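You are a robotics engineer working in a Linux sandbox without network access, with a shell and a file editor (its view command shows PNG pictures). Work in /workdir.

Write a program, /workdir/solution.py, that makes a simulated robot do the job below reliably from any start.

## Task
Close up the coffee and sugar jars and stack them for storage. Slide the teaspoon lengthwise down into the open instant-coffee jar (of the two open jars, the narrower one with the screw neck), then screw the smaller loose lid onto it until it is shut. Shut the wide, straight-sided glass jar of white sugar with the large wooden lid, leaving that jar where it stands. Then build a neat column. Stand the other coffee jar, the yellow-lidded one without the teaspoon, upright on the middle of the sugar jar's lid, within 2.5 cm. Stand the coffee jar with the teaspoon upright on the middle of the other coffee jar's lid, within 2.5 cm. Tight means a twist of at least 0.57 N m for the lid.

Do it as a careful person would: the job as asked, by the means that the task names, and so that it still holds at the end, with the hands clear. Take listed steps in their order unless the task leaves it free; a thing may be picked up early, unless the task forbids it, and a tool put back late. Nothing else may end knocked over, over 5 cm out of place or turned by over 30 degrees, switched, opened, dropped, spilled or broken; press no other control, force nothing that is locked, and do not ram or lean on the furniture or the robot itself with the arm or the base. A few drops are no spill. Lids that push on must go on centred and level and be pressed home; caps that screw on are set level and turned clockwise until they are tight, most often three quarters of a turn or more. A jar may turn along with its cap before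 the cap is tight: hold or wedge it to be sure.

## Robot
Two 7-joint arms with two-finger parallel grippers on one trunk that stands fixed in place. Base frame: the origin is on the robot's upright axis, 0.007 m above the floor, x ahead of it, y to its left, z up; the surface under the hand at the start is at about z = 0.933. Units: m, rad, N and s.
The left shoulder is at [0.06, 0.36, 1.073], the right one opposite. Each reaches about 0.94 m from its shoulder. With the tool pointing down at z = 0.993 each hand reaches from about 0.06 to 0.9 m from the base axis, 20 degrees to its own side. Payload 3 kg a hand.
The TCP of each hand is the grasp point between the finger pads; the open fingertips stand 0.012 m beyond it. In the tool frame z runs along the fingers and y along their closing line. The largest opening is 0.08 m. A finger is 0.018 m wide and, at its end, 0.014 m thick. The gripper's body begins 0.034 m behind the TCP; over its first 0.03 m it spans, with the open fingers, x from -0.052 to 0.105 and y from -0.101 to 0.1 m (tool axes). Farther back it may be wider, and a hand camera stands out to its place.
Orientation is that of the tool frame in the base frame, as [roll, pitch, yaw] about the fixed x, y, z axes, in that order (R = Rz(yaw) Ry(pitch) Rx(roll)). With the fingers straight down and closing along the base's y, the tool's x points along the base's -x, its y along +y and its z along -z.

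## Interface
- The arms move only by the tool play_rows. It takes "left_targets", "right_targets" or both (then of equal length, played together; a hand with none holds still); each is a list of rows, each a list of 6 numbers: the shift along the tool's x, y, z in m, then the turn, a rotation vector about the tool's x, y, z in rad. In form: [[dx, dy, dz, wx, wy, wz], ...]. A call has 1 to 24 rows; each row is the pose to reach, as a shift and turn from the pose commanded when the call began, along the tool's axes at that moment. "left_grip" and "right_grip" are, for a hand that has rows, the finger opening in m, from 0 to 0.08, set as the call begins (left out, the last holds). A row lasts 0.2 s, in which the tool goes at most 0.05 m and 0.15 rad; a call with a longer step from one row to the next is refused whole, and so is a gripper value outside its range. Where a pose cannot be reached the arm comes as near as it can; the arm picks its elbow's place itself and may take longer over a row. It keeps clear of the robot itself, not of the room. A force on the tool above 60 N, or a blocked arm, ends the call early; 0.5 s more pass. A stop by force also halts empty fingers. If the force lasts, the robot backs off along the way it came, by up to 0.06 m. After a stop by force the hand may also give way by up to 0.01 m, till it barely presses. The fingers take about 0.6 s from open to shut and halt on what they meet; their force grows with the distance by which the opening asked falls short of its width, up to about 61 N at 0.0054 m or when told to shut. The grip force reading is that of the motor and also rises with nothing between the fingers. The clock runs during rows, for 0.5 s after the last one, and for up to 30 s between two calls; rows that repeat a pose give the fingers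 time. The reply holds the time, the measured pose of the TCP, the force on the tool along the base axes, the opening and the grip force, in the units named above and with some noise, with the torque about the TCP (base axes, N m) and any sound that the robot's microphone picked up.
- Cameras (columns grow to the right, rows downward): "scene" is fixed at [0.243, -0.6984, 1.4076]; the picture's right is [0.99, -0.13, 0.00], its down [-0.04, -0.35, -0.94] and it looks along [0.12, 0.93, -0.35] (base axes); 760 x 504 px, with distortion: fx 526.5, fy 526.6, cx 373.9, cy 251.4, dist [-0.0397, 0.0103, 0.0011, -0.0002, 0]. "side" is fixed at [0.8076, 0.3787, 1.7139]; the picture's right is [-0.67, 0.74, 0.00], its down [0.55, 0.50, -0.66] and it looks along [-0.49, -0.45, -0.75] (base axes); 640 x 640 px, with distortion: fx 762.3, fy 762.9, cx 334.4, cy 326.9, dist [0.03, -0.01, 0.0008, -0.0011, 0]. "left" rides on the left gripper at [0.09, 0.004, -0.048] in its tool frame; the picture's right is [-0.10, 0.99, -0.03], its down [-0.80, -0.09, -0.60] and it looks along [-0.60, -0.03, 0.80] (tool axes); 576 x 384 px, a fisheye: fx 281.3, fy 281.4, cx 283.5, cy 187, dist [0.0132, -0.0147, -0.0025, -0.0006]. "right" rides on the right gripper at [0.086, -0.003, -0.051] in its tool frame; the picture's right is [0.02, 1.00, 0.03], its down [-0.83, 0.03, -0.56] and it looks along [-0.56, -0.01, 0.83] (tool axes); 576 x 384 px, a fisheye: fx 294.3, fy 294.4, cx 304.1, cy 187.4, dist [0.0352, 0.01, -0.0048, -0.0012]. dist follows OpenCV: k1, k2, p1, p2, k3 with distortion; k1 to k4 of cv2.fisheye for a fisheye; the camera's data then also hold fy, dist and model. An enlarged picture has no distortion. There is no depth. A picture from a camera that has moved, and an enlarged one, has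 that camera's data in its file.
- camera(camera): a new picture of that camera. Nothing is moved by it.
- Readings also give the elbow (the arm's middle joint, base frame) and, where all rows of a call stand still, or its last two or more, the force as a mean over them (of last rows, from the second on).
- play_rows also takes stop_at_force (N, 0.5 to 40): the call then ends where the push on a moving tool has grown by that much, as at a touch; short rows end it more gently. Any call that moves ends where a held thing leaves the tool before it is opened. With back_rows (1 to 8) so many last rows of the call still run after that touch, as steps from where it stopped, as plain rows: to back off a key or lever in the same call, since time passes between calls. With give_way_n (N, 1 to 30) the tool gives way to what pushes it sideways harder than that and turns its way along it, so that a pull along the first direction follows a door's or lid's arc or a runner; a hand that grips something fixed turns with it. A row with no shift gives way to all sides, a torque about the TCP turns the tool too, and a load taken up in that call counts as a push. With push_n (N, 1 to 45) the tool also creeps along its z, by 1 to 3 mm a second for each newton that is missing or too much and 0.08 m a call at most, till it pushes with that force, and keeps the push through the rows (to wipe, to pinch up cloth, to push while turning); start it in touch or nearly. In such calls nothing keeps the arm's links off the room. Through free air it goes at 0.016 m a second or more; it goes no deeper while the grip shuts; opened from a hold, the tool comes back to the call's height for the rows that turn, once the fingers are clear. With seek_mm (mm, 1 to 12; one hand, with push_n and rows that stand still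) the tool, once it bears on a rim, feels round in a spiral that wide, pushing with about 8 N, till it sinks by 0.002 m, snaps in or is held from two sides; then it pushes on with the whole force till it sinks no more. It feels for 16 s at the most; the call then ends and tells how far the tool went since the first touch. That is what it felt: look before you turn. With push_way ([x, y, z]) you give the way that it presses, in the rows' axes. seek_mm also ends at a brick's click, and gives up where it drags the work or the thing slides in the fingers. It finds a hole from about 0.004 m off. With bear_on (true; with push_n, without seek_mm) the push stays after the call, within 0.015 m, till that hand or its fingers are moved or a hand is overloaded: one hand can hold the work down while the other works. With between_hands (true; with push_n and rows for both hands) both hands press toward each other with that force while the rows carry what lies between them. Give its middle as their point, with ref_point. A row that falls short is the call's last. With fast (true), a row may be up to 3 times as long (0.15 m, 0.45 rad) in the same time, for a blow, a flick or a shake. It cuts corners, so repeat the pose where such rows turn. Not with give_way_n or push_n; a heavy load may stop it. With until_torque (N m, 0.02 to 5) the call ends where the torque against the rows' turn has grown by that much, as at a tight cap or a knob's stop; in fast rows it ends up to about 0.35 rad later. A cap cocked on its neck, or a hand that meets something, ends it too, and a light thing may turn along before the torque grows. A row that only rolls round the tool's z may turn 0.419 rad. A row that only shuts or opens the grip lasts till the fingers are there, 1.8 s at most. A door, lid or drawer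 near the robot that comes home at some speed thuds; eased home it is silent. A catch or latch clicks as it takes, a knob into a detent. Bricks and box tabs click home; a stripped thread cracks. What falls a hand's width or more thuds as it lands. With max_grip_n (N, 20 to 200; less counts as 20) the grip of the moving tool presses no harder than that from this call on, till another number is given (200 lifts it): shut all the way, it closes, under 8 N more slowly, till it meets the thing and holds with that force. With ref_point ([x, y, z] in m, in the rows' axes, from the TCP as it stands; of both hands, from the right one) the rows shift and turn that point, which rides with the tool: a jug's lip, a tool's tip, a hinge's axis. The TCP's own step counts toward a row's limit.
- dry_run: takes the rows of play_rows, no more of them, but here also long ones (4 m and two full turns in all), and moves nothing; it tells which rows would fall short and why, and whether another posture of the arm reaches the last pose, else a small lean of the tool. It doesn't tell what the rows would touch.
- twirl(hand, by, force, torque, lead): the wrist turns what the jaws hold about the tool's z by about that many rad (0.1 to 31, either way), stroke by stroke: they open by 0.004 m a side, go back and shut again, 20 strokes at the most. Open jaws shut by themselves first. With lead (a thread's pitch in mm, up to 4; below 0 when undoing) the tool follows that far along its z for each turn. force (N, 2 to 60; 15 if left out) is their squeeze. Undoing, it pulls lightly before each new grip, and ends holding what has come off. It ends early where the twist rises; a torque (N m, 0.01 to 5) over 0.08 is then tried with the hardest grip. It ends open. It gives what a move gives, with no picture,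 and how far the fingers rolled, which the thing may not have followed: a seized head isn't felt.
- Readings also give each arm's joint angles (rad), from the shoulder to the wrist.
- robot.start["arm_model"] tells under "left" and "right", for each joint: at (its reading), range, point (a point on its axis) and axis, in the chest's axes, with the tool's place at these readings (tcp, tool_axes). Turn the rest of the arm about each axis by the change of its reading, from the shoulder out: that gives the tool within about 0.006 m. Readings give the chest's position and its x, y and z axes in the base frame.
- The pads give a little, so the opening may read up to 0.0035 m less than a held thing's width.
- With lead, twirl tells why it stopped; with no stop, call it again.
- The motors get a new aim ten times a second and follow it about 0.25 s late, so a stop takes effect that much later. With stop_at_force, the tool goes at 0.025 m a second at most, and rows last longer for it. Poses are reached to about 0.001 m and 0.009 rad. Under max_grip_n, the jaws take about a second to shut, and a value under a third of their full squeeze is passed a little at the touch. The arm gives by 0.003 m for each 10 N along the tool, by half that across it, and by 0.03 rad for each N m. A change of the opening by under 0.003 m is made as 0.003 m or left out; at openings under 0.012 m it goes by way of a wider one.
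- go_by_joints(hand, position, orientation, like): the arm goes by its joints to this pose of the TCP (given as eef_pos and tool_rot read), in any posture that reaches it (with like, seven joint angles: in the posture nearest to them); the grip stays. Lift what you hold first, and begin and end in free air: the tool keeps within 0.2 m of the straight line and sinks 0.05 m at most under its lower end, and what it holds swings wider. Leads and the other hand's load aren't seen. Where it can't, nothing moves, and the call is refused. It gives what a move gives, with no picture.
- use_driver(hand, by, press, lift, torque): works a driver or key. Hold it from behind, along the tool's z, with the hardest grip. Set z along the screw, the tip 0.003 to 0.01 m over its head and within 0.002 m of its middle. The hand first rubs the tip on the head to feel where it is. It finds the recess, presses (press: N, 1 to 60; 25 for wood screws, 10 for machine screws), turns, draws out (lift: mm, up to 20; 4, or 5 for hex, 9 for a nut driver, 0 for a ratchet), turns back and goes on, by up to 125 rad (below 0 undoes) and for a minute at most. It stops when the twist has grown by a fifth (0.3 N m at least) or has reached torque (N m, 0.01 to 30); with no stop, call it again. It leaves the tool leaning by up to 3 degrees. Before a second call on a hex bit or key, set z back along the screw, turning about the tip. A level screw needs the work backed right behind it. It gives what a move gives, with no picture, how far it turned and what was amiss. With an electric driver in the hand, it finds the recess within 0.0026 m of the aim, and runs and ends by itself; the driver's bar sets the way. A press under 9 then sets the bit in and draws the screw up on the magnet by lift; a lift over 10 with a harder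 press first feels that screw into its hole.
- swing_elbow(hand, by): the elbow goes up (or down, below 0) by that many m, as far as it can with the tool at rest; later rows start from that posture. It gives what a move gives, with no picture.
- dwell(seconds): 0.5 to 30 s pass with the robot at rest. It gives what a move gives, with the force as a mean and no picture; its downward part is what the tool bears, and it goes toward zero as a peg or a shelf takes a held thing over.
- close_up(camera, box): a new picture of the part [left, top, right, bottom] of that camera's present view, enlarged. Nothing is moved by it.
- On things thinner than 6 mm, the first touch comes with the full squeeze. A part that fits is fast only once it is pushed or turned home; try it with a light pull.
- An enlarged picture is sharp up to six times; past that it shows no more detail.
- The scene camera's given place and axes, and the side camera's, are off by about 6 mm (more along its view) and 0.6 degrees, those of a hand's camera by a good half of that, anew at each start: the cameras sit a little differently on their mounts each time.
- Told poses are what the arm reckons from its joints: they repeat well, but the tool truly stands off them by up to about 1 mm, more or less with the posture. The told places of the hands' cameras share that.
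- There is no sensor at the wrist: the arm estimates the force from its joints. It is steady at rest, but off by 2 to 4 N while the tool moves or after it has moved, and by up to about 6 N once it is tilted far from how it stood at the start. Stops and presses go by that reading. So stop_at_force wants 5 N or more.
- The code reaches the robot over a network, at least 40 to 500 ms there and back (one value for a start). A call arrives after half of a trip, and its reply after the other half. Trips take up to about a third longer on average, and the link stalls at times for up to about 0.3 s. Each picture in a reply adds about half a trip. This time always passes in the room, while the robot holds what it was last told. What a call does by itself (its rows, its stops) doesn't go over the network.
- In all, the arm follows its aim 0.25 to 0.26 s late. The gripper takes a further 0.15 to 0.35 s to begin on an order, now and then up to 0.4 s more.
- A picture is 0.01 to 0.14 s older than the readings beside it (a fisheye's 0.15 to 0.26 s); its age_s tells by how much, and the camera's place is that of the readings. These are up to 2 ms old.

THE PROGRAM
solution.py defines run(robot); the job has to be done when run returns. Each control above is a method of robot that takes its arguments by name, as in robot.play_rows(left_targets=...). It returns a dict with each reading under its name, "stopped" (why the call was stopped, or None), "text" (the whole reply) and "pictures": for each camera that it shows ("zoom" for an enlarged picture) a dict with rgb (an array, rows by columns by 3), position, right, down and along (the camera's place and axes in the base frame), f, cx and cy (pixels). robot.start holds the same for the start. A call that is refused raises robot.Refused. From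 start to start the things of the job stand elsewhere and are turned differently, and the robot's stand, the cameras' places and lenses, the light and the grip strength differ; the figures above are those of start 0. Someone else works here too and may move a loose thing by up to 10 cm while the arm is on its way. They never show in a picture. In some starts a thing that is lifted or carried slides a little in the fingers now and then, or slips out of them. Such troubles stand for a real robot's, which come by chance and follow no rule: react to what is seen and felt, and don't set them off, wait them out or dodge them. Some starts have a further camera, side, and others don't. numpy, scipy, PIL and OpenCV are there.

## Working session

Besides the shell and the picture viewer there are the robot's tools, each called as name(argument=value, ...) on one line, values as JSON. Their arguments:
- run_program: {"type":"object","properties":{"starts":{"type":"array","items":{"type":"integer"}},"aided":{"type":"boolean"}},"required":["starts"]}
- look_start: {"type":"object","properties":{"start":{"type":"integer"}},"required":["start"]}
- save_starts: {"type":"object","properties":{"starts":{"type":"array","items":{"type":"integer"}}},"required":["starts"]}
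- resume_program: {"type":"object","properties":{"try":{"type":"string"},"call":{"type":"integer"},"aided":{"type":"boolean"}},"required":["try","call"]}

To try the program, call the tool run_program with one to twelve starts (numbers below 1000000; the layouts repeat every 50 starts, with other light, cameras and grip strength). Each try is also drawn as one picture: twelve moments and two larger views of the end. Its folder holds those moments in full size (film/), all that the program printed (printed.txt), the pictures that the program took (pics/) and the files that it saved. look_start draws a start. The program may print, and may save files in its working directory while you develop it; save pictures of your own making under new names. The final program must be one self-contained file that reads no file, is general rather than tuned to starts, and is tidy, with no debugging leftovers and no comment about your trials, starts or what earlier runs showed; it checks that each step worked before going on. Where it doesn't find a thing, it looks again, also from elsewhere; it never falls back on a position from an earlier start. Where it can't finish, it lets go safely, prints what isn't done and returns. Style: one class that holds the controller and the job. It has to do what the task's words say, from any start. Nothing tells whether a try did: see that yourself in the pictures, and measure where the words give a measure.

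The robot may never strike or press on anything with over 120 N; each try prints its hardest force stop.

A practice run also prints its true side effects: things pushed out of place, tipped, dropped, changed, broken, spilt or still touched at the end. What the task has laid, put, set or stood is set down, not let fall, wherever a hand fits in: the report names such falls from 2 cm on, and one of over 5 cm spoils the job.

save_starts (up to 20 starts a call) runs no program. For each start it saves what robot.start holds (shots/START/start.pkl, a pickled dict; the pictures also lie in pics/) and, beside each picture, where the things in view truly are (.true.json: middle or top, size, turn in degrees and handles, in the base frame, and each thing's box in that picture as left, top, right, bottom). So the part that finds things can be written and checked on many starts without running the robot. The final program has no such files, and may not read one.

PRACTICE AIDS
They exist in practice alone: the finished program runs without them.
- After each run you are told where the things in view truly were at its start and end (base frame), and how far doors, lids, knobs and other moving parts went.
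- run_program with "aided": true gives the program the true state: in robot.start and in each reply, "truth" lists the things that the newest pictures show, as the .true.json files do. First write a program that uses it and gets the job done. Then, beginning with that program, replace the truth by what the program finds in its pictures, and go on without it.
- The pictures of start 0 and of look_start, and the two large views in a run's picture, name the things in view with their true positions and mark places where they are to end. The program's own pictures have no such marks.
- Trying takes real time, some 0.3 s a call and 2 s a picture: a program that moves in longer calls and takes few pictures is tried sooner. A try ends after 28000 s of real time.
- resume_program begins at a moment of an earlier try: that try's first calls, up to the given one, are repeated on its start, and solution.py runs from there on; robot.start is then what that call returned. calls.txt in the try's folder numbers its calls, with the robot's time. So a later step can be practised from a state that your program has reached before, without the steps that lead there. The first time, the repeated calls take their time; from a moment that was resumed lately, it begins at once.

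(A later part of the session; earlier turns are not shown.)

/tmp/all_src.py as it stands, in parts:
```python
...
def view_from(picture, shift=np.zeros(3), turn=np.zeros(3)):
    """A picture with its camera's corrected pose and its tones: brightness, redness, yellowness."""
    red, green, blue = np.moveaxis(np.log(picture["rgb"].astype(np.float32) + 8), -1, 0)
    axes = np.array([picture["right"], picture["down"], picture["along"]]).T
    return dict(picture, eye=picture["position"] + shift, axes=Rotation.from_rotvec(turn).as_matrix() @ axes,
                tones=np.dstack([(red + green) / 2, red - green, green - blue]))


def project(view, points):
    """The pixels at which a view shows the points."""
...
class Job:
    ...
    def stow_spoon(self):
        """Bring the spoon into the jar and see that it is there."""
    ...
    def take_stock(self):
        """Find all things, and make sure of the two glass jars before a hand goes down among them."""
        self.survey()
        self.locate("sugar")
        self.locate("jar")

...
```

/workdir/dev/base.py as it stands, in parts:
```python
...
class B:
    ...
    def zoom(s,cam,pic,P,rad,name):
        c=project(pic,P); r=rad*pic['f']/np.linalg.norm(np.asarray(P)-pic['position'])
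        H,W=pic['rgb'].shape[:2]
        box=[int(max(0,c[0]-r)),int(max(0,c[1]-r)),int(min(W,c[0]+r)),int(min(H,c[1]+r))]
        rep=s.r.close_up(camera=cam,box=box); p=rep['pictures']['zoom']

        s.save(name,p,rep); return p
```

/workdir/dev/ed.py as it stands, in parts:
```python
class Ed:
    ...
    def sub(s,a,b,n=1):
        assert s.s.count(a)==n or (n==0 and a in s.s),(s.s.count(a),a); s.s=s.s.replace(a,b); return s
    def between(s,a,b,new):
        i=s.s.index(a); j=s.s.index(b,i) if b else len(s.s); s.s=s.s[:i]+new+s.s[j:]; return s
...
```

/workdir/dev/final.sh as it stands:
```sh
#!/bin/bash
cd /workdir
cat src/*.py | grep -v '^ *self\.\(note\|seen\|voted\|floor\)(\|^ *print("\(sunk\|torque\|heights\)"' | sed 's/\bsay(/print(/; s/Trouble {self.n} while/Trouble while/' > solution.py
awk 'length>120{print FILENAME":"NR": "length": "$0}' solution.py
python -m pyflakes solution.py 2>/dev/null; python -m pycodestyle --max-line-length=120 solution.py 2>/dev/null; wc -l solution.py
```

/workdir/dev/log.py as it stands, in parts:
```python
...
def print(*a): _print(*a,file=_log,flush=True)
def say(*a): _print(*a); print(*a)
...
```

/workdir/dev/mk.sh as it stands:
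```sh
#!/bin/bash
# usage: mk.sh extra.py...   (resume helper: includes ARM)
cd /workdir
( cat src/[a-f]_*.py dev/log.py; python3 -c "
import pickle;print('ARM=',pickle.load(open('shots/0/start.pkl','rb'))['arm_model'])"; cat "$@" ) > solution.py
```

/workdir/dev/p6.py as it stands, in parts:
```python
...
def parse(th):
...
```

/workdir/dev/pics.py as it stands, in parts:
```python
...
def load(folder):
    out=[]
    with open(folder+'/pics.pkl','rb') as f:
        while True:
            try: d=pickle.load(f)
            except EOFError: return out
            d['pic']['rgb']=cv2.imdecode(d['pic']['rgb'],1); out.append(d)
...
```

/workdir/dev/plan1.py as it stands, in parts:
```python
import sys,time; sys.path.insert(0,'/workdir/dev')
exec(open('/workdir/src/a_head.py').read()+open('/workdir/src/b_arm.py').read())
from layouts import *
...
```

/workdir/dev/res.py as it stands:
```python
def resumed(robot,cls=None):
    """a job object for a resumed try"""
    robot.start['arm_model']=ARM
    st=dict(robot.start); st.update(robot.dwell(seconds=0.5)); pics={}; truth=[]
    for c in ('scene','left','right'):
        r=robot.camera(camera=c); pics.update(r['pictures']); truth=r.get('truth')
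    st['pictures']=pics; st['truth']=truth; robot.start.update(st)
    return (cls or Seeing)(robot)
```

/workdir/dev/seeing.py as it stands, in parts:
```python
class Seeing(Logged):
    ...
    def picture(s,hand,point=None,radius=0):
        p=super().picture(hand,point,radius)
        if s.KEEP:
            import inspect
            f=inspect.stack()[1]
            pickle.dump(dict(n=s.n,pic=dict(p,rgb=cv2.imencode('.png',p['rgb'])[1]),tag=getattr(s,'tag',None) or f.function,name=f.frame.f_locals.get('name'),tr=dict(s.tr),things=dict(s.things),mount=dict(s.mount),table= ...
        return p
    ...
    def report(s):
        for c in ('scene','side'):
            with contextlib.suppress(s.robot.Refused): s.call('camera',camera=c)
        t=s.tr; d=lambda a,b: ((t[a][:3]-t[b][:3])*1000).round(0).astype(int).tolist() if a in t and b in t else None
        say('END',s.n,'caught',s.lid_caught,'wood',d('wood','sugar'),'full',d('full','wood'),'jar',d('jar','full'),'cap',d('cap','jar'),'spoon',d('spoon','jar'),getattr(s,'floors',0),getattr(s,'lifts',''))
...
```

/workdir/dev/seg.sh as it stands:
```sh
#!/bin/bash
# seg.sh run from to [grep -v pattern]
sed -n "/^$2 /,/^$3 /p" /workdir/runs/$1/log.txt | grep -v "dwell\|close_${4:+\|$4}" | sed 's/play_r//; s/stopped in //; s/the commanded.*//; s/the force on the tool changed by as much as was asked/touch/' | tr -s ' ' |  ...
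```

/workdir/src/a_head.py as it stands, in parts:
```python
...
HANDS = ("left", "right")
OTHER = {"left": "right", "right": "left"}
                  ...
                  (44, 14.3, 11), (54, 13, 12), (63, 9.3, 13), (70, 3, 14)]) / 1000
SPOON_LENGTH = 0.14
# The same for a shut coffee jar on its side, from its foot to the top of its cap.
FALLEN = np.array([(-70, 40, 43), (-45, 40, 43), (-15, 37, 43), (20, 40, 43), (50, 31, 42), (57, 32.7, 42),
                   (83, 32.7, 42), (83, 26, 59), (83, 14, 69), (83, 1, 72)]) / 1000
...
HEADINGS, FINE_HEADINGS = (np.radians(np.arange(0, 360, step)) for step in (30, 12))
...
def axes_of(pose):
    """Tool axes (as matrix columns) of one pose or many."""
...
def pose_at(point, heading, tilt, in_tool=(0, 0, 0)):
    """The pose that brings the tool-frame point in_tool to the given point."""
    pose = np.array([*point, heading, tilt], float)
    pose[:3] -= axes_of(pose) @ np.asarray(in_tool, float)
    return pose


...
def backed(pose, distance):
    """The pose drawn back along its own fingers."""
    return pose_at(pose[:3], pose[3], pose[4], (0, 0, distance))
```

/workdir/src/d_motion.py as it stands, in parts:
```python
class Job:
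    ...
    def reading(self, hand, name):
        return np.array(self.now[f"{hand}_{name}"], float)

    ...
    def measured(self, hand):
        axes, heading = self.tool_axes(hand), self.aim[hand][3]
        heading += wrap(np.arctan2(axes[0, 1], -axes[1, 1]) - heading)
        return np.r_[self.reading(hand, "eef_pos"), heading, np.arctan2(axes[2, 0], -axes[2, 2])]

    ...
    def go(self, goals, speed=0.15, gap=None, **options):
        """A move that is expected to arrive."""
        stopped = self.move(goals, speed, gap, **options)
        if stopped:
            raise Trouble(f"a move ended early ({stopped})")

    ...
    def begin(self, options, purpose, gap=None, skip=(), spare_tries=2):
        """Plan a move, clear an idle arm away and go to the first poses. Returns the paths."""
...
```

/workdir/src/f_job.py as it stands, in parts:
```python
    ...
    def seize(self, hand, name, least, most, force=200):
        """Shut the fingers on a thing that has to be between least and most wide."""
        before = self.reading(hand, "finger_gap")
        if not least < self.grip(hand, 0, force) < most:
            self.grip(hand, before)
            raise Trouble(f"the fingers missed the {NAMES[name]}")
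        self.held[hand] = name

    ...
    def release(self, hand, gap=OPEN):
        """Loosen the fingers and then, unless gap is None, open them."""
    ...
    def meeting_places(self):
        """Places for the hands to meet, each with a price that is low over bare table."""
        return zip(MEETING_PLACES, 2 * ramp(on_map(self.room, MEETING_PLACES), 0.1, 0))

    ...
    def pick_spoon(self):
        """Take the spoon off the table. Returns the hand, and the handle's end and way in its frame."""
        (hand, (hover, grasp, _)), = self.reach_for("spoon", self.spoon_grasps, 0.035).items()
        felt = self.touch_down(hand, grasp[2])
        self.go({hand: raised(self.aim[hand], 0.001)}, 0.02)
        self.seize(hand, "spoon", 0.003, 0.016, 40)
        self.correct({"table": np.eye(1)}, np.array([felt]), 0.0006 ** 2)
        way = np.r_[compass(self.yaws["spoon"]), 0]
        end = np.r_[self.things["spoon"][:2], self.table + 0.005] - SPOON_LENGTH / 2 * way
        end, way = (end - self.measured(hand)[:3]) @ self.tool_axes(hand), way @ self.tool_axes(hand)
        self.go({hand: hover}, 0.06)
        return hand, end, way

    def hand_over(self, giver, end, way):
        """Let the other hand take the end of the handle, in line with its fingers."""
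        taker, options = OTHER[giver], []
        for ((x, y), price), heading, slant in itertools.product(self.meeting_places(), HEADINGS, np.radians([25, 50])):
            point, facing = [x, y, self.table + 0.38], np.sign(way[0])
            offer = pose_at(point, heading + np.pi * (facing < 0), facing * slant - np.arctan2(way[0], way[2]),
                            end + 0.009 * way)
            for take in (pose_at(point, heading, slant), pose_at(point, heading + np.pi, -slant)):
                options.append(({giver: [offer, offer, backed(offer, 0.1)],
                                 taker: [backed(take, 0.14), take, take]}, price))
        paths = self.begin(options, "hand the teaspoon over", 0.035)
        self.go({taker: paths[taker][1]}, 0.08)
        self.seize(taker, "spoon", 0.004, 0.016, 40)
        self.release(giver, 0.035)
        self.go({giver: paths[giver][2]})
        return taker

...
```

View /tmp/m.png

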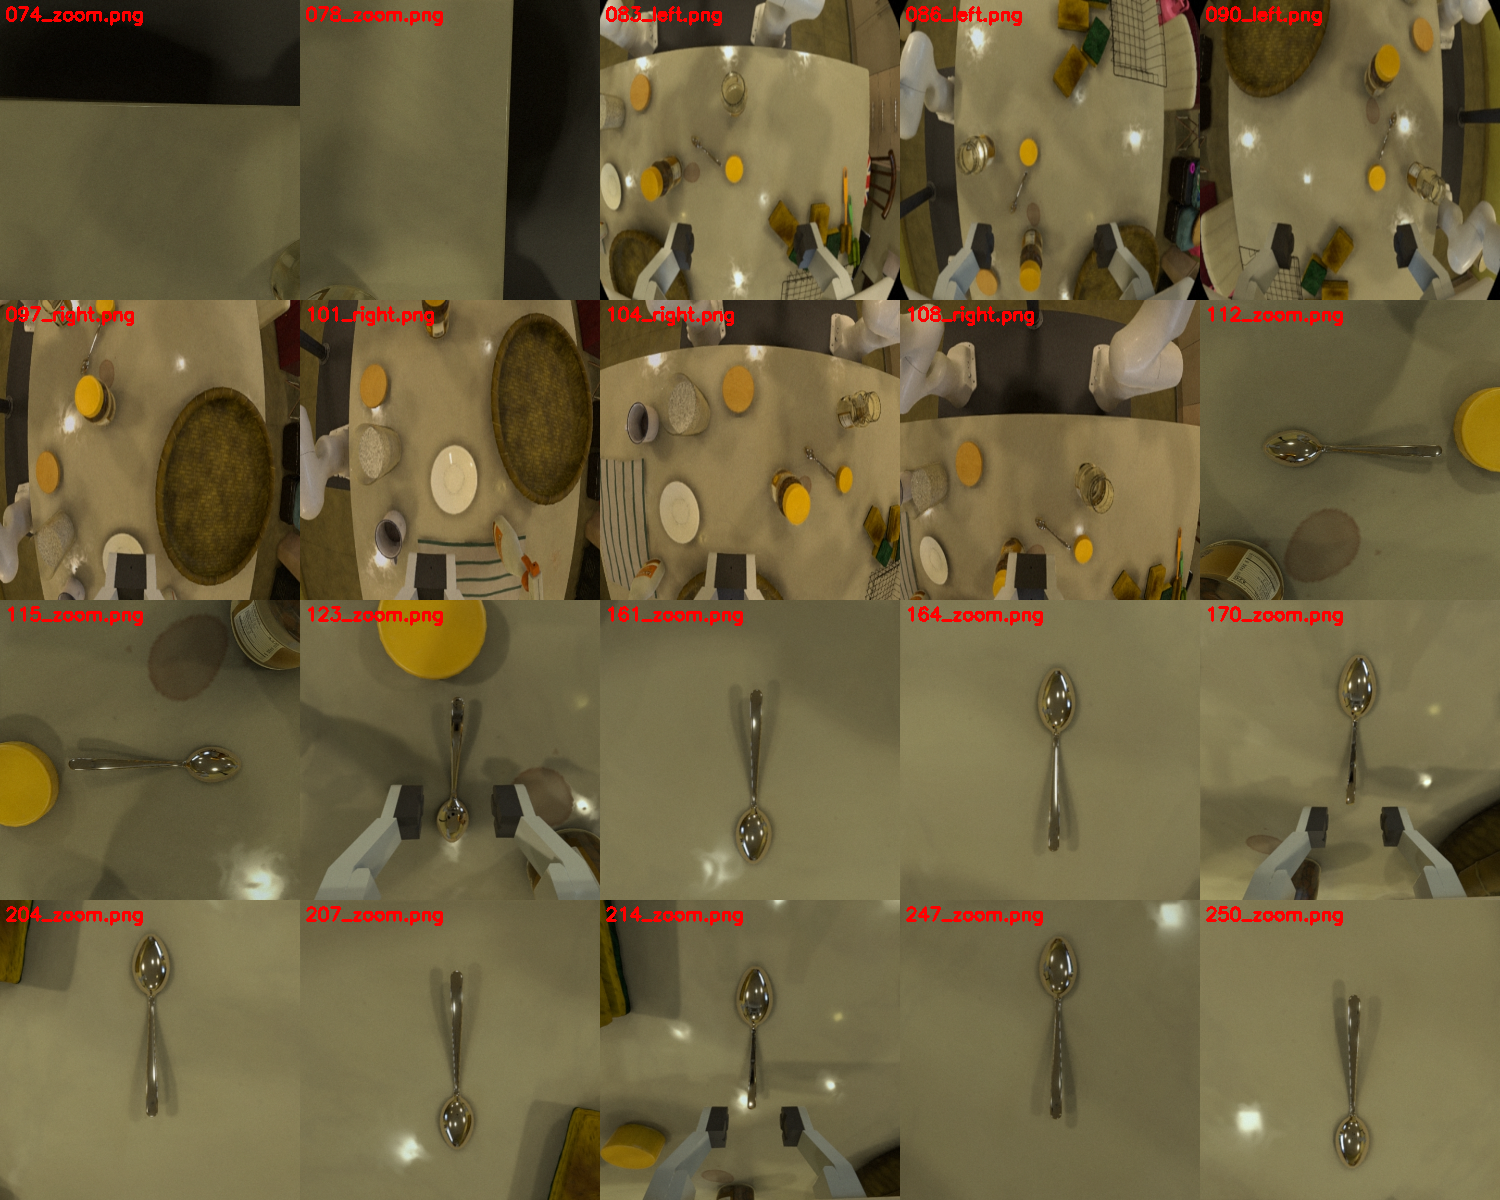

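```bash
cd /workdir && ls -t dev/r*.py | head -3; cat $(ls -t dev/r[0-9]*.py | head -1); sed -n '60,72p;112,160p' runs/070_start519/calls.txt | awk '{printf "%s:%s ", $1, substr($4,1,4)}'
```

```text
dev/r14.py
dev/r13.py
dev/r12.py
def run(robot):
    j=resumed(robot)
    for h in HANDS:
        q=j.reading(h,'joint angles'); arm=j.arms[h]; c,r=arm_balls(arm,q[None],OPEN)
        say(h,j.measured(h),j.reading(h,'finger_gap'),q,'strain',strain(arm,q[None]),'cam',ball_clearance(c,r,j.fixed_cameras[None],0.07),'cost',j.posture_cost(h,q[None],OPEN,(),None))
    say(j.fixed_cameras, j.tr)
    with contextlib.suppress(robot.Refused): say(robot.camera(camera='side')['pictures']['side']['position'])
60:dwel 61:clos 62:go_b 63:go_b 64:dwel 65:came 66:go_b 67:dwel 68:came 69:go_b 70:dwel 71:came 72:go_b 112:play 113:play 114:dwel 115:play 116:play 117:go_b 118:play 119:play 120:play 121:play 122:play 123:play 124:play 125:play 126:play 127:go_b 128:play 129:dwel 130:clos 131:go_b 132:dwel 133:clos 134:go_b 135:play 136:play 137:dwel 138:clos 139:play 140:play 141:play 142:play 143:play 144:play 145:go_b 146:go_b 147:play 148:play 149:play 150:play 151:play 152:dwel 153:play 154:play 155:go_b 156:play 157:play 158:play 159:play 160:play 
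```

```bash
cd /workdir && head -3 runs/070_start519/calls.txt; awk 'NR<130{printf "%s:%s ", $1, substr($4,1,2)}' runs/070_start519/calls.txt
```

```text
1 2.6 s go_by_joints
2 4.1 s go_by_joints
3 5.2 s dwell
1:go 2:go 3:dw 4:ca 5:go 6:dw 7:ca 8:go 9:dw 10:ca 11:go 12:go 13:go 14:dw 15:ca 16:go 17:dw 18:ca 19:go 20:dw 21:ca 22:go 23:dw 24:cl 25:go 26:dw 27:cl 28:go 29:dw 30:cl 31:go 32:go 33:go 34:dw 35:cl 36:go 37:dw 38:cl 39:go 40:dw 41:cl 42:go 43:go 44:pl 45:pl 46:dw 47:cl 48:pl 49:pl 50:pl 51:pl 52:pl 53:pl 54:go 55:dw 56:go 57:dw 58:cl 59:go 60:dw 61:cl 62:go 63:go 64:dw 65:ca 66:go 67:dw 68:ca 69:go 70:dw 71:ca 72:go 73:go 74:go 75:go 76:dw 77:ca 78:go 79:dw 80:ca 81:go 82:dw 83:ca 84:go 85:dw 86:ca 87:go 88:dw 89:cl 90:go 91:dw 92:cl 93:go 94:go 95:pl 96:pl 97:dw 98:cl 99:pl 100:pl 101:pl 102:pl 103:pl 104:pl 105:go 106:go 107:go 108:go 109:pl 110:pl 111:pl 112:pl 113:pl 114:dw 115:pl 116:pl 117:go 118:pl 119:pl 120:pl 121:pl 122:pl 123:pl 124:pl 125:pl 126:pl 127:go 128:pl 129:dw 
```

```bash
cd /workdir && cat > dev/r15.py <<'E'
def run(robot):
    j=resumed(robot)
    say([t for t in robot.camera(camera='right')['truth'] if 'spoon' in t['name']], j.tr['sugar'][5])
    for h in HANDS: say(h,j.measured(h),j.reading(h,'finger_gap'))
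    c=j.tr['spoon'][:3]
    for cam in ('scene','side'):
      with contextlib.suppress(robot.Refused):
        v=view_from(robot.camera(camera=cam)['pictures'][cam]); m=project(v,c); half=v['f']*0.11/np.linalg.norm(c-v['eye'])
        robot.close_up(camera=cam,box=np.r_[m-half,m+half].astype(int).tolist())
    for h in HANDS: j.picture(h,c,0.09)
E
dev/mk.sh dev/seeing.py dev/res.py dev/r15.py
```

```text
(no output)
```

resume_program(try="070_start519", call=98, aided=true)

```text
start 519: the program ran to its end; ended at 183 s after 13 calls; force stops 0; side effects: none; picture: runs/071_start519/film.png
truly, at the start (base frame, m): teaspoon middle [0.217, 0.053, 0.95], turned -108.0 degrees; coffee jar top [0.312, 0.201, 0.947], turned 135.0 degrees; coffee jar middle [0.312, 0.201, 1.025], turned 135.0 degrees; glass storage jar middle [0.335, -0.334, 1.025], turned -104.0 degrees; coffee jar middle [0.491, -0.043, 1.025], turned -78.0 degrees; lid middle [0.284, -0.193, 0.956], turned -92.0 degrees; lid middle [0.491, -0.043, 1.097], turned -78.0 degrees; lid middle [0.468, 0.187, 0.956], turned -90.0 degrees
truly, at the end (base frame, m): teaspoon middle [0.438, 0.093, 0.951], turned -119.0 degrees; coffee jar top [0.312, 0.201, 0.947], turned 135.0 degrees; coffee jar middle [0.312, 0.201, 1.025], turned 135.0 degrees; glass storage jar middle [0.335, -0.334, 1.025], turned -104.0 degrees; coffee jar middle [0.491, -0.043, 1.025], turned -78.0 degrees; lid middle [0.284, -0.193, 0.956], turned -92.0 degrees; lid middle [0.491, -0.043, 1.097], turned -78.0 degrees; lid middle [0.479, 0.201, 0.956], turned -87.0 degrees; badly stained scouring sponge middle [0.625, 0.402, 0.963]
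truly, parts that move: spray bottle trigger turns from 0 (shut) to 20 (open) degrees: -0 at the start, -0 to -0 on the way, -0 at the end
[{'name': 'teaspoon', 'centre': [0.438, 0.093, 0.951], 'size': [0.14, 0.029, 0.014], 'yaw': -119.0, 'tilt': 176, 'foot_top_z': [0.94, 0.962], 'handles': [[0.448, 0.11, 0.953]]}] 0.943
left [0.4516 0.1158 1.0182 1.0775 0.298 ] 0.0347
right [ 0.2205 -0.7196  1.3931  2.642   0.002 ] 0.0
```

resume_program(try="070_start519", call=111, aided=true)

```text
start 519: the program ran to its end; ended at 212 s after 13 calls; force stops 0; side effects: teaspoon is still touched; picture: runs/072_start519/film.png
truly, at the start (base frame, m): teaspoon middle [0.217, 0.053, 0.95], turned -108.0 degrees; coffee jar top [0.312, 0.201, 0.947], turned 135.0 degrees; coffee jar middle [0.312, 0.201, 1.025], turned 135.0 degrees; glass storage jar middle [0.335, -0.334, 1.025], turned -104.0 degrees; coffee jar middle [0.491, -0.043, 1.025], turned -78.0 degrees; lid middle [0.284, -0.193, 0.956], turned -92.0 degrees; lid middle [0.491, -0.043, 1.097], turned -78.0 degrees; lid middle [0.468, 0.187, 0.956], turned -90.0 degrees
truly, at the end (base frame, m): teaspoon middle [0.444, -0.077, 1.286], turned 60.0 degrees; coffee jar top [0.312, 0.201, 0.947], turned 135.0 degrees; coffee jar middle [0.312, 0.201, 1.025], turned 135.0 degrees; glass storage jar middle [0.335, -0.334, 1.025], turned -104.0 degrees; coffee jar middle [0.491, -0.043, 1.025], turned -78.0 degrees; lid middle [0.284, -0.193, 0.956], turned -92.0 degrees; lid middle [0.491, -0.043, 1.097], turned -78.0 degrees
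truly, parts that move: spray bottle trigger turns from 0 (shut) to 20 (open) degrees: -0 at the start, -0 to -0 on the way, -0 at the end
[{'name': 'teaspoon', 'centre': [0.444, -0.077, 1.286], 'size': [0.14, 0.029, 0.014], 'yaw': 60.0, 'tilt': 137, 'foot_top_z': [1.233, 1.339], 'handles': [[0.437, -0.089, 1.299]]}] 0.943
left [ 0.437  -0.09    1.3081  4.1915  0.998 ] 0.0066
right [ 0.4196 -0.1205  1.3236  4.1864 -0.873 ] 0.035
```

```bash
cd /workdir && python3 -c "
import cv2,numpy as np,glob
fs=sorted(glob.glob('runs/071_start519/pics/*zoom.png'))[-4:]+sorted(glob.glob('runs/072_start519/pics/*zoom.png'))[-4:]
print(fs)
ims=[cv2.resize(cv2.imread(f),(380,380)) for f in fs]
cv2.imwrite('/tmp/m.png',np.vstack([np.hstack(ims[i:i+4]) for i in (0,4)]))
"; python3 -c "
import json,glob
for s in (427,416,411):
  print([t for f in glob.glob(f'/workdir/shots/{s}/pics/*.true.json') for t in json.load(open(f))['things'] if 'spoon' in t['name']][0])"
```

```text
['runs/071_start519/pics/131_zoom.png', 'runs/071_start519/pics/133_zoom.png', 'runs/071_start519/pics/135_zoom.png', 'runs/071_start519/pics/137_zoom.png', 'runs/072_start519/pics/148_zoom.png', 'runs/072_start519/pics/150_zoom.png', 'runs/072_start519/pics/152_zoom.png', 'runs/072_start519/pics/154_zoom.png']
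{'name': 'teaspoon', 'centre': [0.215, 0.151, 0.948], 'size': [0.14, 0.029, 0.014], 'yaw': 126.0, 'tilt': 0, 'foot_top_z': [0.941, 0.956], 'handles': [[0.226, 0.135, 0.948]], 'box': [315, 434, 346, 487]}
{'name': 'teaspoon', 'centre': [0.365, -0.001, 0.938], 'size': [0.14, 0.029, 0.014], 'yaw': -127.0, 'tilt': 0, 'foot_top_z': [0.931, 0.945], 'handles': [[0.376, 0.015, 0.938]], 'box': [297, 382, 347, 424]}
{'name': 'teaspoon', 'centre': [0.537, -0.001, 0.946], 'size': [0.14, 0.029, 0.014], 'yaw': -28.0, 'tilt': 0, 'foot_top_z': [0.939, 0.954], 'handles': [[0.52, 0.008, 0.946]], 'box': [356, 420, 391, 457]}
```

View /tmp/m.png

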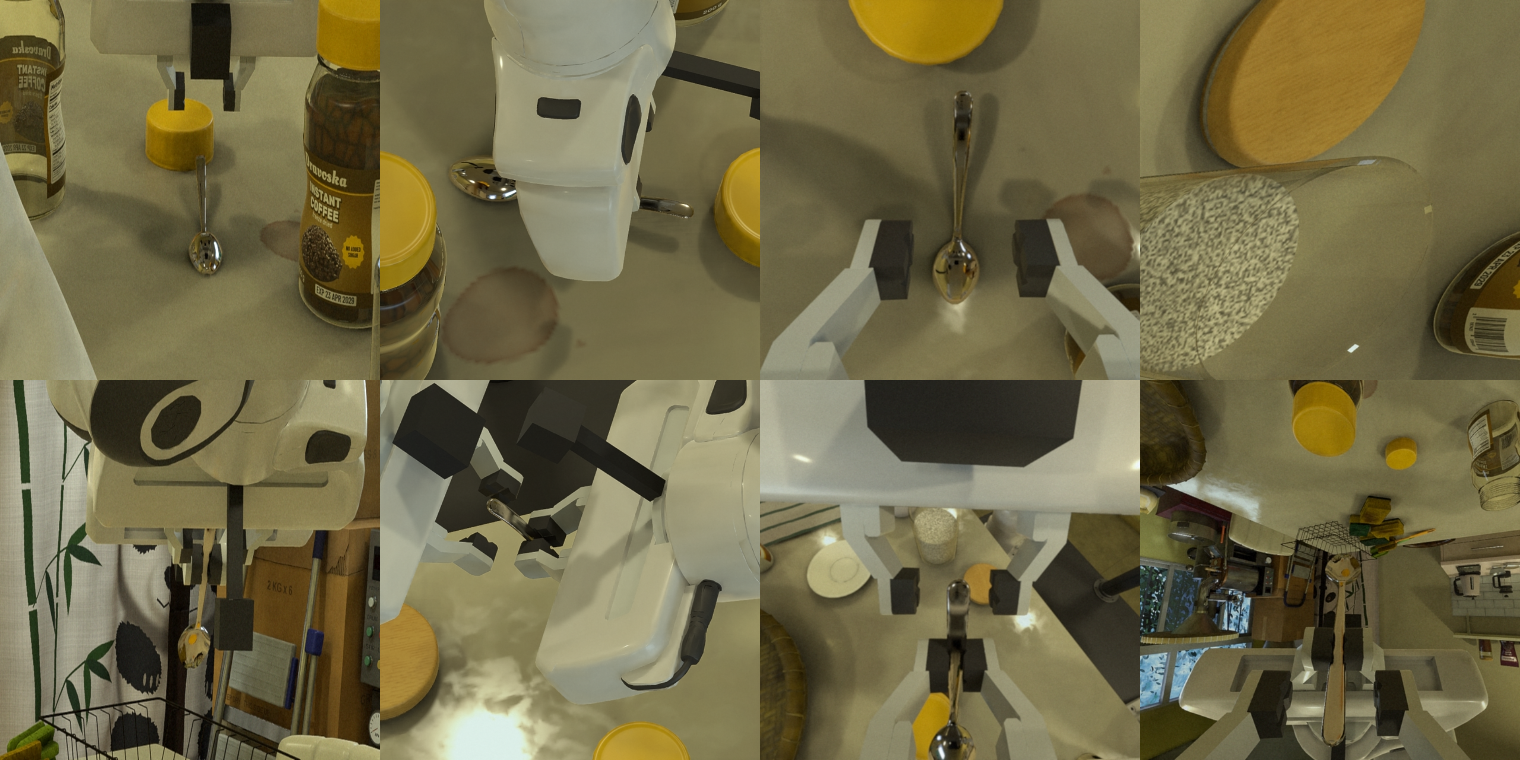

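```bash
cd /workdir && cat > /tmp/e2.py <<'E'
import sys; sys.path.insert(0,'dev')
from ed import Ed
with Ed('src/a_head.py') as e:
    e.sub('SPOON_LENGTH = 0.14\n','SPOON_LENGTH = 0.14\nFACE_DOWN_RISE = 0.013  # how much higher the handle ends where the spoon lies face down\n')
with Ed('src/f_job.py') as e:
    e.sub('self.table + 0.005] - SPOON_LENGTH','self.table + 0.003] - SPOON_LENGTH')
    e.between('''        taker, options = OTHER[giver], []
''','''        self.release(giver, 0.035)
''','''        taker, facing, options = OTHER[giver], np.sign(way[0]), []
        for ((x, y), price), heading, slant in itertools.product(self.meeting_places(), HEADINGS, np.radians([25, 50])):
            point = [x, y, self.table + 0.38]
            offer = pose_at(point, heading + np.pi * (facing < 0), facing * slant - np.arctan2(way[0], way[2]),
                            end + 0.009 * way)
            rise = np.r_[FACE_DOWN_RISE * axes_of(offer) @ np.cross([0, facing, 0], way), 0, 0]
            for take in (pose_at(point, heading, slant), pose_at(point, heading + np.pi, -slant)):
                options.append(({giver: [offer, offer, offer, backed(offer, 0.1)],
                                 taker: [backed(take, 0.14), take, take + rise, take]}, price))
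        paths = self.begin(options, "hand the teaspoon over", 0.035)
        self.go({taker: paths[taker][1]}, 0.08)
        try:
            self.seize(taker, "spoon", 0.004, 0.016, 40)
        except Trouble:
            self.go({taker: paths[taker][2]}, 0.04)
            self.seize(taker, "spoon", 0.004, 0.016, 40)
''')
    e.sub('self.go({giver: paths[giver][2]})','self.go({giver: paths[giver][3]})')
E
cat dev/ed.py; python3 /tmp/e2.py; grep -n -A28 "def hand_over" src/f_job.py | tail -12; cat runs/0[3-7]*/printed.txt | grep "left the tool\|not between" | sed 's/Trouble [0-9]* *while//; s/:.*//' | sort | uniq -c; ls -d runs/0[3-7]* | wc -l
```

```text
class Ed:
    def __init__(s,p): s.p='/workdir/'+p; s.s=open(s.p).read()
    def sub(s,a,b,n=1):
        assert s.s.count(a)==n or (n==0 and a in s.s),(s.s.count(a),a); s.s=s.s.replace(a,b); return s
    def between(s,a,b,new):
        i=s.s.index(a); j=s.s.index(b,i) if b else len(s.s); s.s=s.s[:i]+new+s.s[j:]; return s
    def __enter__(s): return s
    def __exit__(s,t,*a):
        if t is None: open(s.p,'w').write(s.s)
241-            self.seize(taker, "spoon", 0.004, 0.016, 40)
242-        self.release(giver, 0.035)
243-        self.go({giver: paths[giver][3]})
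244-        return taker
245-
246-    def insert_spoon(self):
247-        """Lower the spoon, bowl first, until it hangs just over the jar's floor, and let go."""
248-        hand = self.hand_over(*self.pick_spoon())
249-        self.spoon_offered = True
250-        insertions = partial(self.spoon_insertions, hand)
251-        _, inside, out = self.reach_for("jar", insertions, 0.02, make_room=False, measured=True)[hand]
252-        self.move({hand: inside}, 0.025, stop_at_force=6)
      9  putting the teaspoon into the coffee jar
      2  shutting the sugar jar
      6  standing the full coffee jar on the sugar jar
      4  standing the jar with the teaspoon on top
      7  tightening the cap
      1 ['left_eef_pos
      1 stopped in row 6 (right hand)
144
```

```bash
cd /workdir && cat > dev/r16.py <<'E'
def run(robot):
    j=resumed(robot); j.take_stock(); j.stow_spoon(); j.report()
E
dev/mk.sh dev/seeing.py dev/res.py dev/r16.py
```

```text
(no output)
```

resume_program(try="070_start519", call=55, aided=true)

```text
start 519: the program ran to its end; ended at 253 s after 91 calls; force stops 0; side effects: none; picture: runs/073_start519/film.png
truly, at the start (base frame, m): teaspoon middle [0.217, 0.053, 0.95], turned -108.0 degrees; coffee jar top [0.312, 0.201, 0.947], turned 135.0 degrees; coffee jar middle [0.312, 0.201, 1.025], turned 135.0 degrees; glass storage jar middle [0.335, -0.334, 1.025], turned -104.0 degrees; coffee jar middle [0.491, -0.043, 1.025], turned -78.0 degrees; lid middle [0.284, -0.193, 0.956], turned -92.0 degrees; lid middle [0.491, -0.043, 1.097], turned -78.0 degrees; lid middle [0.468, 0.187, 0.956], turned -90.0 degrees
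truly, at the end (base frame, m): teaspoon middle [0.316, 0.202, 1.011], turned 69.0 degrees; coffee jar top [0.312, 0.2, 0.947], turned 136.0 degrees; coffee jar middle [0.312, 0.2, 1.025], turned 136.0 degrees; glass storage jar middle [0.335, -0.334, 1.025], turned -104.0 degrees; coffee jar middle [0.491, -0.043, 1.025], turned -78.0 degrees; lid middle [0.284, -0.193, 0.956], turned -92.0 degrees; lid middle [0.491, -0.043, 1.097], turned -78.0 degrees; lid middle [0.479, 0.201, 0.956], turned -87.0 degrees
truly, parts that move: spray bottle trigger turns from 0 (shut) to 20 (open) degrees: -0 at the start, -0 to -0 on the way, -0 at the end
  moved 77 spoon [  1.  -4. -22.] yaw 5 tilt 67 hands [0.06, 1.0]
END 87 caught False wood [-51, 141, -69] full [207, 150, 69] jar [-179, 243, 0] cap [167, 1, -69] spoon [4, 2, -14] [91, 92]
```

resume_program(try="070_start519", call=129, aided=true)

```text
start 519: the program crashed; ended at 340 s after 60 calls; force stops 0; side effects: none; picture: runs/074_start519/film.png
truly, at the start (base frame, m): teaspoon middle [0.217, 0.053, 0.95], turned -108.0 degrees; coffee jar top [0.312, 0.201, 0.947], turned 135.0 degrees; coffee jar middle [0.312, 0.201, 1.025], turned 135.0 degrees; glass storage jar middle [0.335, -0.334, 1.025], turned -104.0 degrees; coffee jar middle [0.491, -0.043, 1.025], turned -78.0 degrees; lid middle [0.284, -0.193, 0.956], turned -92.0 degrees; lid middle [0.491, -0.043, 1.097], turned -78.0 degrees; lid middle [0.468, 0.187, 0.956], turned -90.0 degrees
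truly, at the end (base frame, m): teaspoon middle [0.672, 0.072, 0.95], turned 53.0 degrees; coffee jar top [0.312, 0.201, 0.947], turned 135.0 degrees; coffee jar middle [0.312, 0.201, 1.025], turned 135.0 degrees; glass storage jar middle [0.335, -0.334, 1.025], turned -104.0 degrees; coffee jar middle [0.491, -0.043, 1.025], turned -78.0 degrees; lid middle [0.284, -0.193, 0.956], turned -92.0 degrees; lid middle [0.491, -0.043, 1.097], turned -78.0 degrees; lid middle [0.479, 0.201, 0.956], turned -87.0 degrees; badly stained scouring sponge middle [0.625, 0.402, 0.963]; clean scouring sponge middle [0.725, 0.49, 0.963]; woven bamboo tray middle [0.889, -0.217, 0.983], turned -69.0 degrees
truly, parts that move: spray bottle trigger turns from 0 (shut) to 20 (open) degrees: -0 at the start, -0 to -0 on the way, -0 at the end
Traceback (most recent call last):
  File "solution.py", line 1710, in run
    j=resumed(robot); j.take_stock(); j.stow_spoon(); j.report()
                                      ~~~~~~~~~~~~^^
  File "solution.py", line 1257, in stow_spoon
    self.insert_spoon()
    ~~~~~~~~~~~~~~~~~^^
  File "solution.py", line 1244, in insert_spoon
    hand = self.hand_over(*self.pick_spoon())
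  File "solution.py", line 1672, in hand_over
    h=super().hand_over(giver,end,way); s.snap('taken',h)
  File "solution.py", line 1231, in hand_over
    paths = self.begin(options, "hand the teaspoon over", 0.035)
  File "solution.py", line 754, in begin
    self.rise()
    ~~~~~~~~~^^
  File "solution.py", line 779, in rise
    self.go(goals)
    ~~~~~~~^^^^^^^
  File "solution.py", line 579, in go
    raise Trouble(f"a move ended early ({stopped})")
<run_path>.Trouble: a move ended early (stopped in row 4 (left hand): the held thing left the tool; the commanded pose is now the measured one)
```

```bash
cd /workdir; dev/seg.sh 073_start519 54 78 | grep -v "plan\|go_by" | cut -c1-140; echo; dev/seg.sh 074_start519 50 62 | grep -v "plan" | cut -c1-140
```

```text
54 198s r [0.4224 0.0758 1.2835] h240 t15 F[-1.1 -0.5 -1.1] Tz -0.16 g 0.006 
 ~ spoon [0.414 0.062 1.276] yaw -120 tilt 176 z [1.265 1.287] in r [14. 0. 11.]
 ~ spoon [0.42 0.069 1.337] yaw -90 tilt 137 z [1.284 1.39 ] in r [14. -0. 12.]
 ~ spoon [0.42 0.069 1.338] yaw -90 tilt 137 z [1.285 1.391] in r [14. -0. 11.]
57 205s l [0.4196 0.2272 1.4138] h270 t50 F[-1.5 -3.8 -1.1] Tz -0.02 g 0.0355 
58 207s l [0.4196 0.2272 1.4138] h270 t50 F[-1.7 -3.8 -1.1] Tz -0.01 g 0.0355 | r [0.4201 0.0769 1.3025] h270 t-25 F[-1.1 -0.3 0.7] Tz 0.09 
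 ~ spoon [0.42 0.069 1.286] yaw -90 tilt 137 z [1.233 1.34 ] in r [14. 0. 12.]
59 210s l [0.4199 0.1203 1.3234] h270 t50 F[-2.3 -4. 0.5] Tz 0.1 g 0.0355 
 ~ spoon [0.42 0.069 1.287] yaw -90 tilt 137 z [1.234 1.34 ] in l [ 5. -0. 63.] in r [14. 0. 11.]
60 211s l [0.4198 0.1204 1.3236] h270 t50 F[-2.3 -4.1 0.5] Tz 0.1 g 0.0 
61 213s l [0.4198 0.1204 1.3236] h270 t50 F[-2.3 -3.9 0.5] Tz 0.1 g 0.036 
62 214s l [0.4202 0.1115 1.3335] h270 t50 F[-1.8 -3.3 -0.4] Tz -0.06 g 0.036 
63 215s l [0.4202 0.1114 1.3335] h270 t50 F[-1.8 -3.4 -0.5] Tz -0.07 g 0.0086 
64 216s r [0.4202 0.0769 1.3027] h270 t-25 F[0.4 0.3 0. ] Tz 0.07 g 0.0111 
 ~ spoon [0.42 0.069 1.286] yaw -90 tilt 137 z [1.233 1.34 ] in l [-9. 0. 63.] in r [14. 0. 12.]
65 218s r [0.4202 0.0769 1.3026] h270 t-25 F[0.4 0.2 0. ] Tz 0.09 g 0.0351 
66 219s r [0.4199 0.0339 1.393 ] h270 t-25 F[ 0.1 -0.2 -0.4] Tz -0.07 g 0.0351 
 ~ spoon [0.419 0.069 1.286] yaw -90 tilt 137 z [1.233 1.339] in l [-9. 0. 63.]
68 0s camera 
 ~ spoon [0.42 0.069 1.286] yaw -90 tilt 137 z [1.233 1.339] in l [-9. -1. 63.]
 spoon in hand [-9. -1. 63.]
 ~ spoon [0.419 0.069 1.287] yaw -90 tilt 137 z [1.234 1.34 ] in l [-8. 0. 63.]
 ~ spoon [0.42 0.07 1.286] yaw -90 tilt 137 z [1.233 1.339] in l [-9. -0. 63.]
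 ~ spoon [0.316 0.208 1.291] yaw 62 tilt 87 z [1.221 1.361] in l [-8. -0. 63.]
72 229s l [0.3124 0.2006 1.2611] h240 t0 F[-0.8 -1.2 -1.3] Tz -0.15 g 0.0086 
 ~ spoon [0.316 0.208 1.199] yaw 60 tilt 87 z [1.129 1.269] in l [-8. 0. 62.]
 ~ spoon [0.316 0.208 1.199] yaw 61 tilt 87 z [1.129 1.269] in l [-8. 1. 62.]
 fit jar [2.8 0.7 0. ] q 0.59
 there? 74 jar True [2.8 0.7 0. ] q 0.59 true err 0.2 -0.9 0.4
75 234s l [0.3125 0.2001 1.179 ] h240 t0 F[ 0.1 -0.5 -0.4] Tz -0.28 g 0.0086 
 ~ spoon [0.316 0.205 1.115] yaw 63 tilt 88 z [1.045 1.185] in l [-6. -1. 64.]
76 238s l [0.3126 0.2003 1.0955] h240 t0 F[ 0.3 -0.1 -1.1] Tz -0.05 g 0.0086 
 ~ spoon [0.315 0.206 1.032] yaw 64 tilt 88 z [0.962 1.102] in l [-6. 1. 63.]
77 240s l [0.3126 0.2004 1.096 ] h240 t0 F[0.1 0. 1.6] Tz -0.03 g 0.0132 
 moved 77 spoon [ 1. -4. -22.] yaw 5 tilt 67 hands [0.06, 1.0]
 ~ spoon [0.316 0.202 1.01 ] yaw 69 tilt 67 z [0.943 1.078] in l [-3. -2. 86.]
 ~ jar [0.313 0.2 1.025] yaw 136 tilt 0 z [0.943 1.106] in l [-0. -1. 71.]
78 242s l [0.3127 0.2002 1.1566] h240 t0 F[-0.7 -1.5 -0.7] Tz -0.2 g 0.0136 

 fit spoon [ 0.9 1.8 -7.1] q 0.41
 there? 50 spoon True [ 0.9 1.8 -7.1] q 0.41 true err 0.0 0.5 2.7 yaw 0.7
51 331s l [0.6795 0.1179 0.9672] h61 t-0 F[-0.9 -0.4 -1.1] Tz -0.03 g 0.0352 
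52 334s l [0.6795 0.1184 0.9552] h61 t-0 F[-0.5 -1.6 -0.4] Tz -0.17 g 0.0351 STOP row 12 (left hand): touch; 
53 335s l [0.6794 0.1184 0.9564] h61 t-0 F[-0.6 -1.7 -1.6] Tz -0.19 g 0.0352 
54 337s l [0.6793 0.1184 0.9565] h61 t-0 F[-0.6 -1.6 -1.7] Tz -0.19 g 0.006 
 ~ spoon [0.689 0.135 0.951] yaw 61 tilt 176 z [0.94 0.962] in l [19. 0. 5.]
 felt [0.0002] True table err before 0.0 after 0.2
55 339s l [0.6789 0.1179 1.0152] h61 t-0 F[ 0.1 -1.2 -1.6] Tz -0.16 g 0.006 
 ~ spoon [0.689 0.135 1.01 ] yaw 61 tilt 176 z [0.999 1.021] in l [20. 0. 5.]
56 340s l [0.6706 0.1218 1.0989] h61 t0 F[-0.7 -2.1 -1.1] Tz -0.14 g 0.0 STOP row 4 (left hand): the held thing left the tool; 
 ~ spoon [0.672 0.072 0.95 ] yaw 53 tilt 15 z [0.939 0.961]
```

```bash
cd /workdir && for f in $(grep -l "teaspoon.*left the tool" runs/0[3-7]*/log.txt); do echo $f; n=$(grep -n "STOP.*left the tool" $f | head -1 | cut -d: -f1); head -$n $f | grep -v "dwell\|close_\|plan\|fit\|heard" | tail -4 | tr -s ' ' | cut -c1-110; done
```

```text
runs/038_start25/log.txt
 felt [0.0021] True table err before -1.4 after 0.6
39 70s play_r l [0.278 0.092 1.0031] h90 t-0 F[-0.4 -0.6 -0.4] Tz -0.31 g 0.0064 
 ~ spoon [0.278 0.113 0.996] yaw 90 tilt 0 z [0.989 1.003] in l [21. 0. 7.]
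40 72s play_r l [0.2783 0.0925 1.0763] h90 t-0 F[ 0.1 -2.3 -0.4] Tz -0.13 g 0.0 STOP stopped in row 4 (left ha
runs/040_start39/log.txt
 spoon in hand [-1. -1. 64.]
66 118s go_by_ l [0.5434 0.2589 1.3459] h215 t30 F[-1.9 -1.6 2.8] Tz -0.06 g 0.0353 
67 120s go_by_ l [0.3003 0.6202 1.3901] h209 t0 F[ 0.1 -1. 0.5] Tz -0.17 g 0.0353 
 ~ spoon [ 0.444 -0.107 1.262] yaw 28 tilt 65 z [1.196 1.329] in r [-1. -0. 65.]
runs/044_start1/log.txt
 ~ spoon [0.381 0.09 1.009] yaw -158 tilt 80 z [0.939 1.08 ] in l [-0. -9. 80.]
 ~ jar [0.374 0.085 1.018] yaw 87 tilt 0 z [0.937 1.1 ] in l [-1. -1. 70.]
sunk 0.00029999999999996696
134 256s play_r l [0.3735 0.0848 1.1235] h-50 t0 F[-0.5 1.7 -0.5] Tz 0.08 g 0.0557 STOP stopped in row 6 (left
runs/044_start2/log.txt
 there? 323 jar True [0. 0.7 0. ] q 0.50 true err 0.2 0.5 0.4
324 591s play_r l [0.3604 0.3647 1.0914] h240 t80 F[ 1.9 -2.2 -1.8] Tz -0.33 g 0.0801 
325 593s play_r l [0.3604 0.3648 1.0915] h240 t80 F[ 2.1 -2. -1.7] Tz -0.3 g 0.0644 
326 594s play_r l [0.3601 0.3645 1.1269] h240 t80 F[ 1.2 -2.1 -4. ] Tz -0.64 g 0.0546 STOP stopped in row 6 (l
runs/044_start73/log.txt
93 172s play_r l [0.2922 0.3868 1.3458] h270 t10 F[ 1. 0.7 -2.5] Tz -0.01 g 0.0085 
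 ~ spoon [0.293 0.373 1.282] yaw -89 tilt 103 z [1.212 1.352] in l [ 2. -1. 65.]
94 175s go_by_ l [0.2888 0.3261 1.3457] h300 t-0 F[ 0.5 0.3 -2. ] Tz 0.05 g 0.0083 
 ~ spoon [0.29 0.324 1.28 ] yaw 64 tilt 90 z [1.21 1.35] in l [ 3. 0. 66.]
runs/044_start75/log.txt
 felt [0.005] True table err before -4.9 after -0.4
52 85s play_r l [0.2789 0.0982 1.0015] h91 t15 F[-0.9 1.7 -1.5] Tz -0.31 g 0.0057 
 ~ spoon [0.279 0.113 0.994] yaw 91 tilt 1 z [0.986 1.001] in l [12. 0. 11.]
53 87s play_r l [0.2796 0.0985 1.1179] h91 t15 F[-1.3 0.7 -1.1] Tz -0.11 g 0.0 STOP stopped in row 6 (left han
runs/044_start76/log.txt
 ~ spoon [0.385 0.196 1.038] yaw 113 tilt 78 z [0.967 1.108] in r [-55. 5. 60.]
 ~ jar [0.383 0.201 1.047] yaw -4 tilt 0 z [0.966 1.129] in r [-48. -0. 54.]
 ~ cap [0.383 0.201 1.119] yaw -142 tilt 0 z [1.106 1.133] in r [ 3. -0. 3.]
372 853s play_r r [0.3793 0.199 1.2062] h30 t45 F[-0.2 1.5 -0.3] Tz -0.1 g 0.0145 STOP stopped in row 5 (right
runs/050_start87/log.txt
54 102s play_r r [0.2482 0.1118 0.9617] h201 t-15 F[-2.1 0.8 0.3] Tz 0.19 g 0.0061 
 ~ spoon [0.232 0.105 0.954] yaw -159 tilt 1 z [0.946 0.961] in r [19. -0. 3.]
 felt [0.0003] True table err before -0.6 after -0.3
55 103s play_r r [0.2484 0.1111 1.0091] h201 t-15 F[-0.5 0.3 -1. ] Tz 0.03 g 0.0 STOP stopped in row 6 (right 
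```

```bash
cd /workdir && dev/final.sh && cp solution.py dev/final_v3.py && python3 -c "import ast;ast.parse(open('solution.py').read())" && grep -n "say(\|self\.n\b\|truth\|pickle\|open(\|print(" solution.py
```

```text
1560 solution.py
1547:                print(f"Trouble while {steps[0][0]}: {trouble}")
1556:        print("Not done: " + "; ".join(what for what, _ in steps) if steps else "The job is done.")
```

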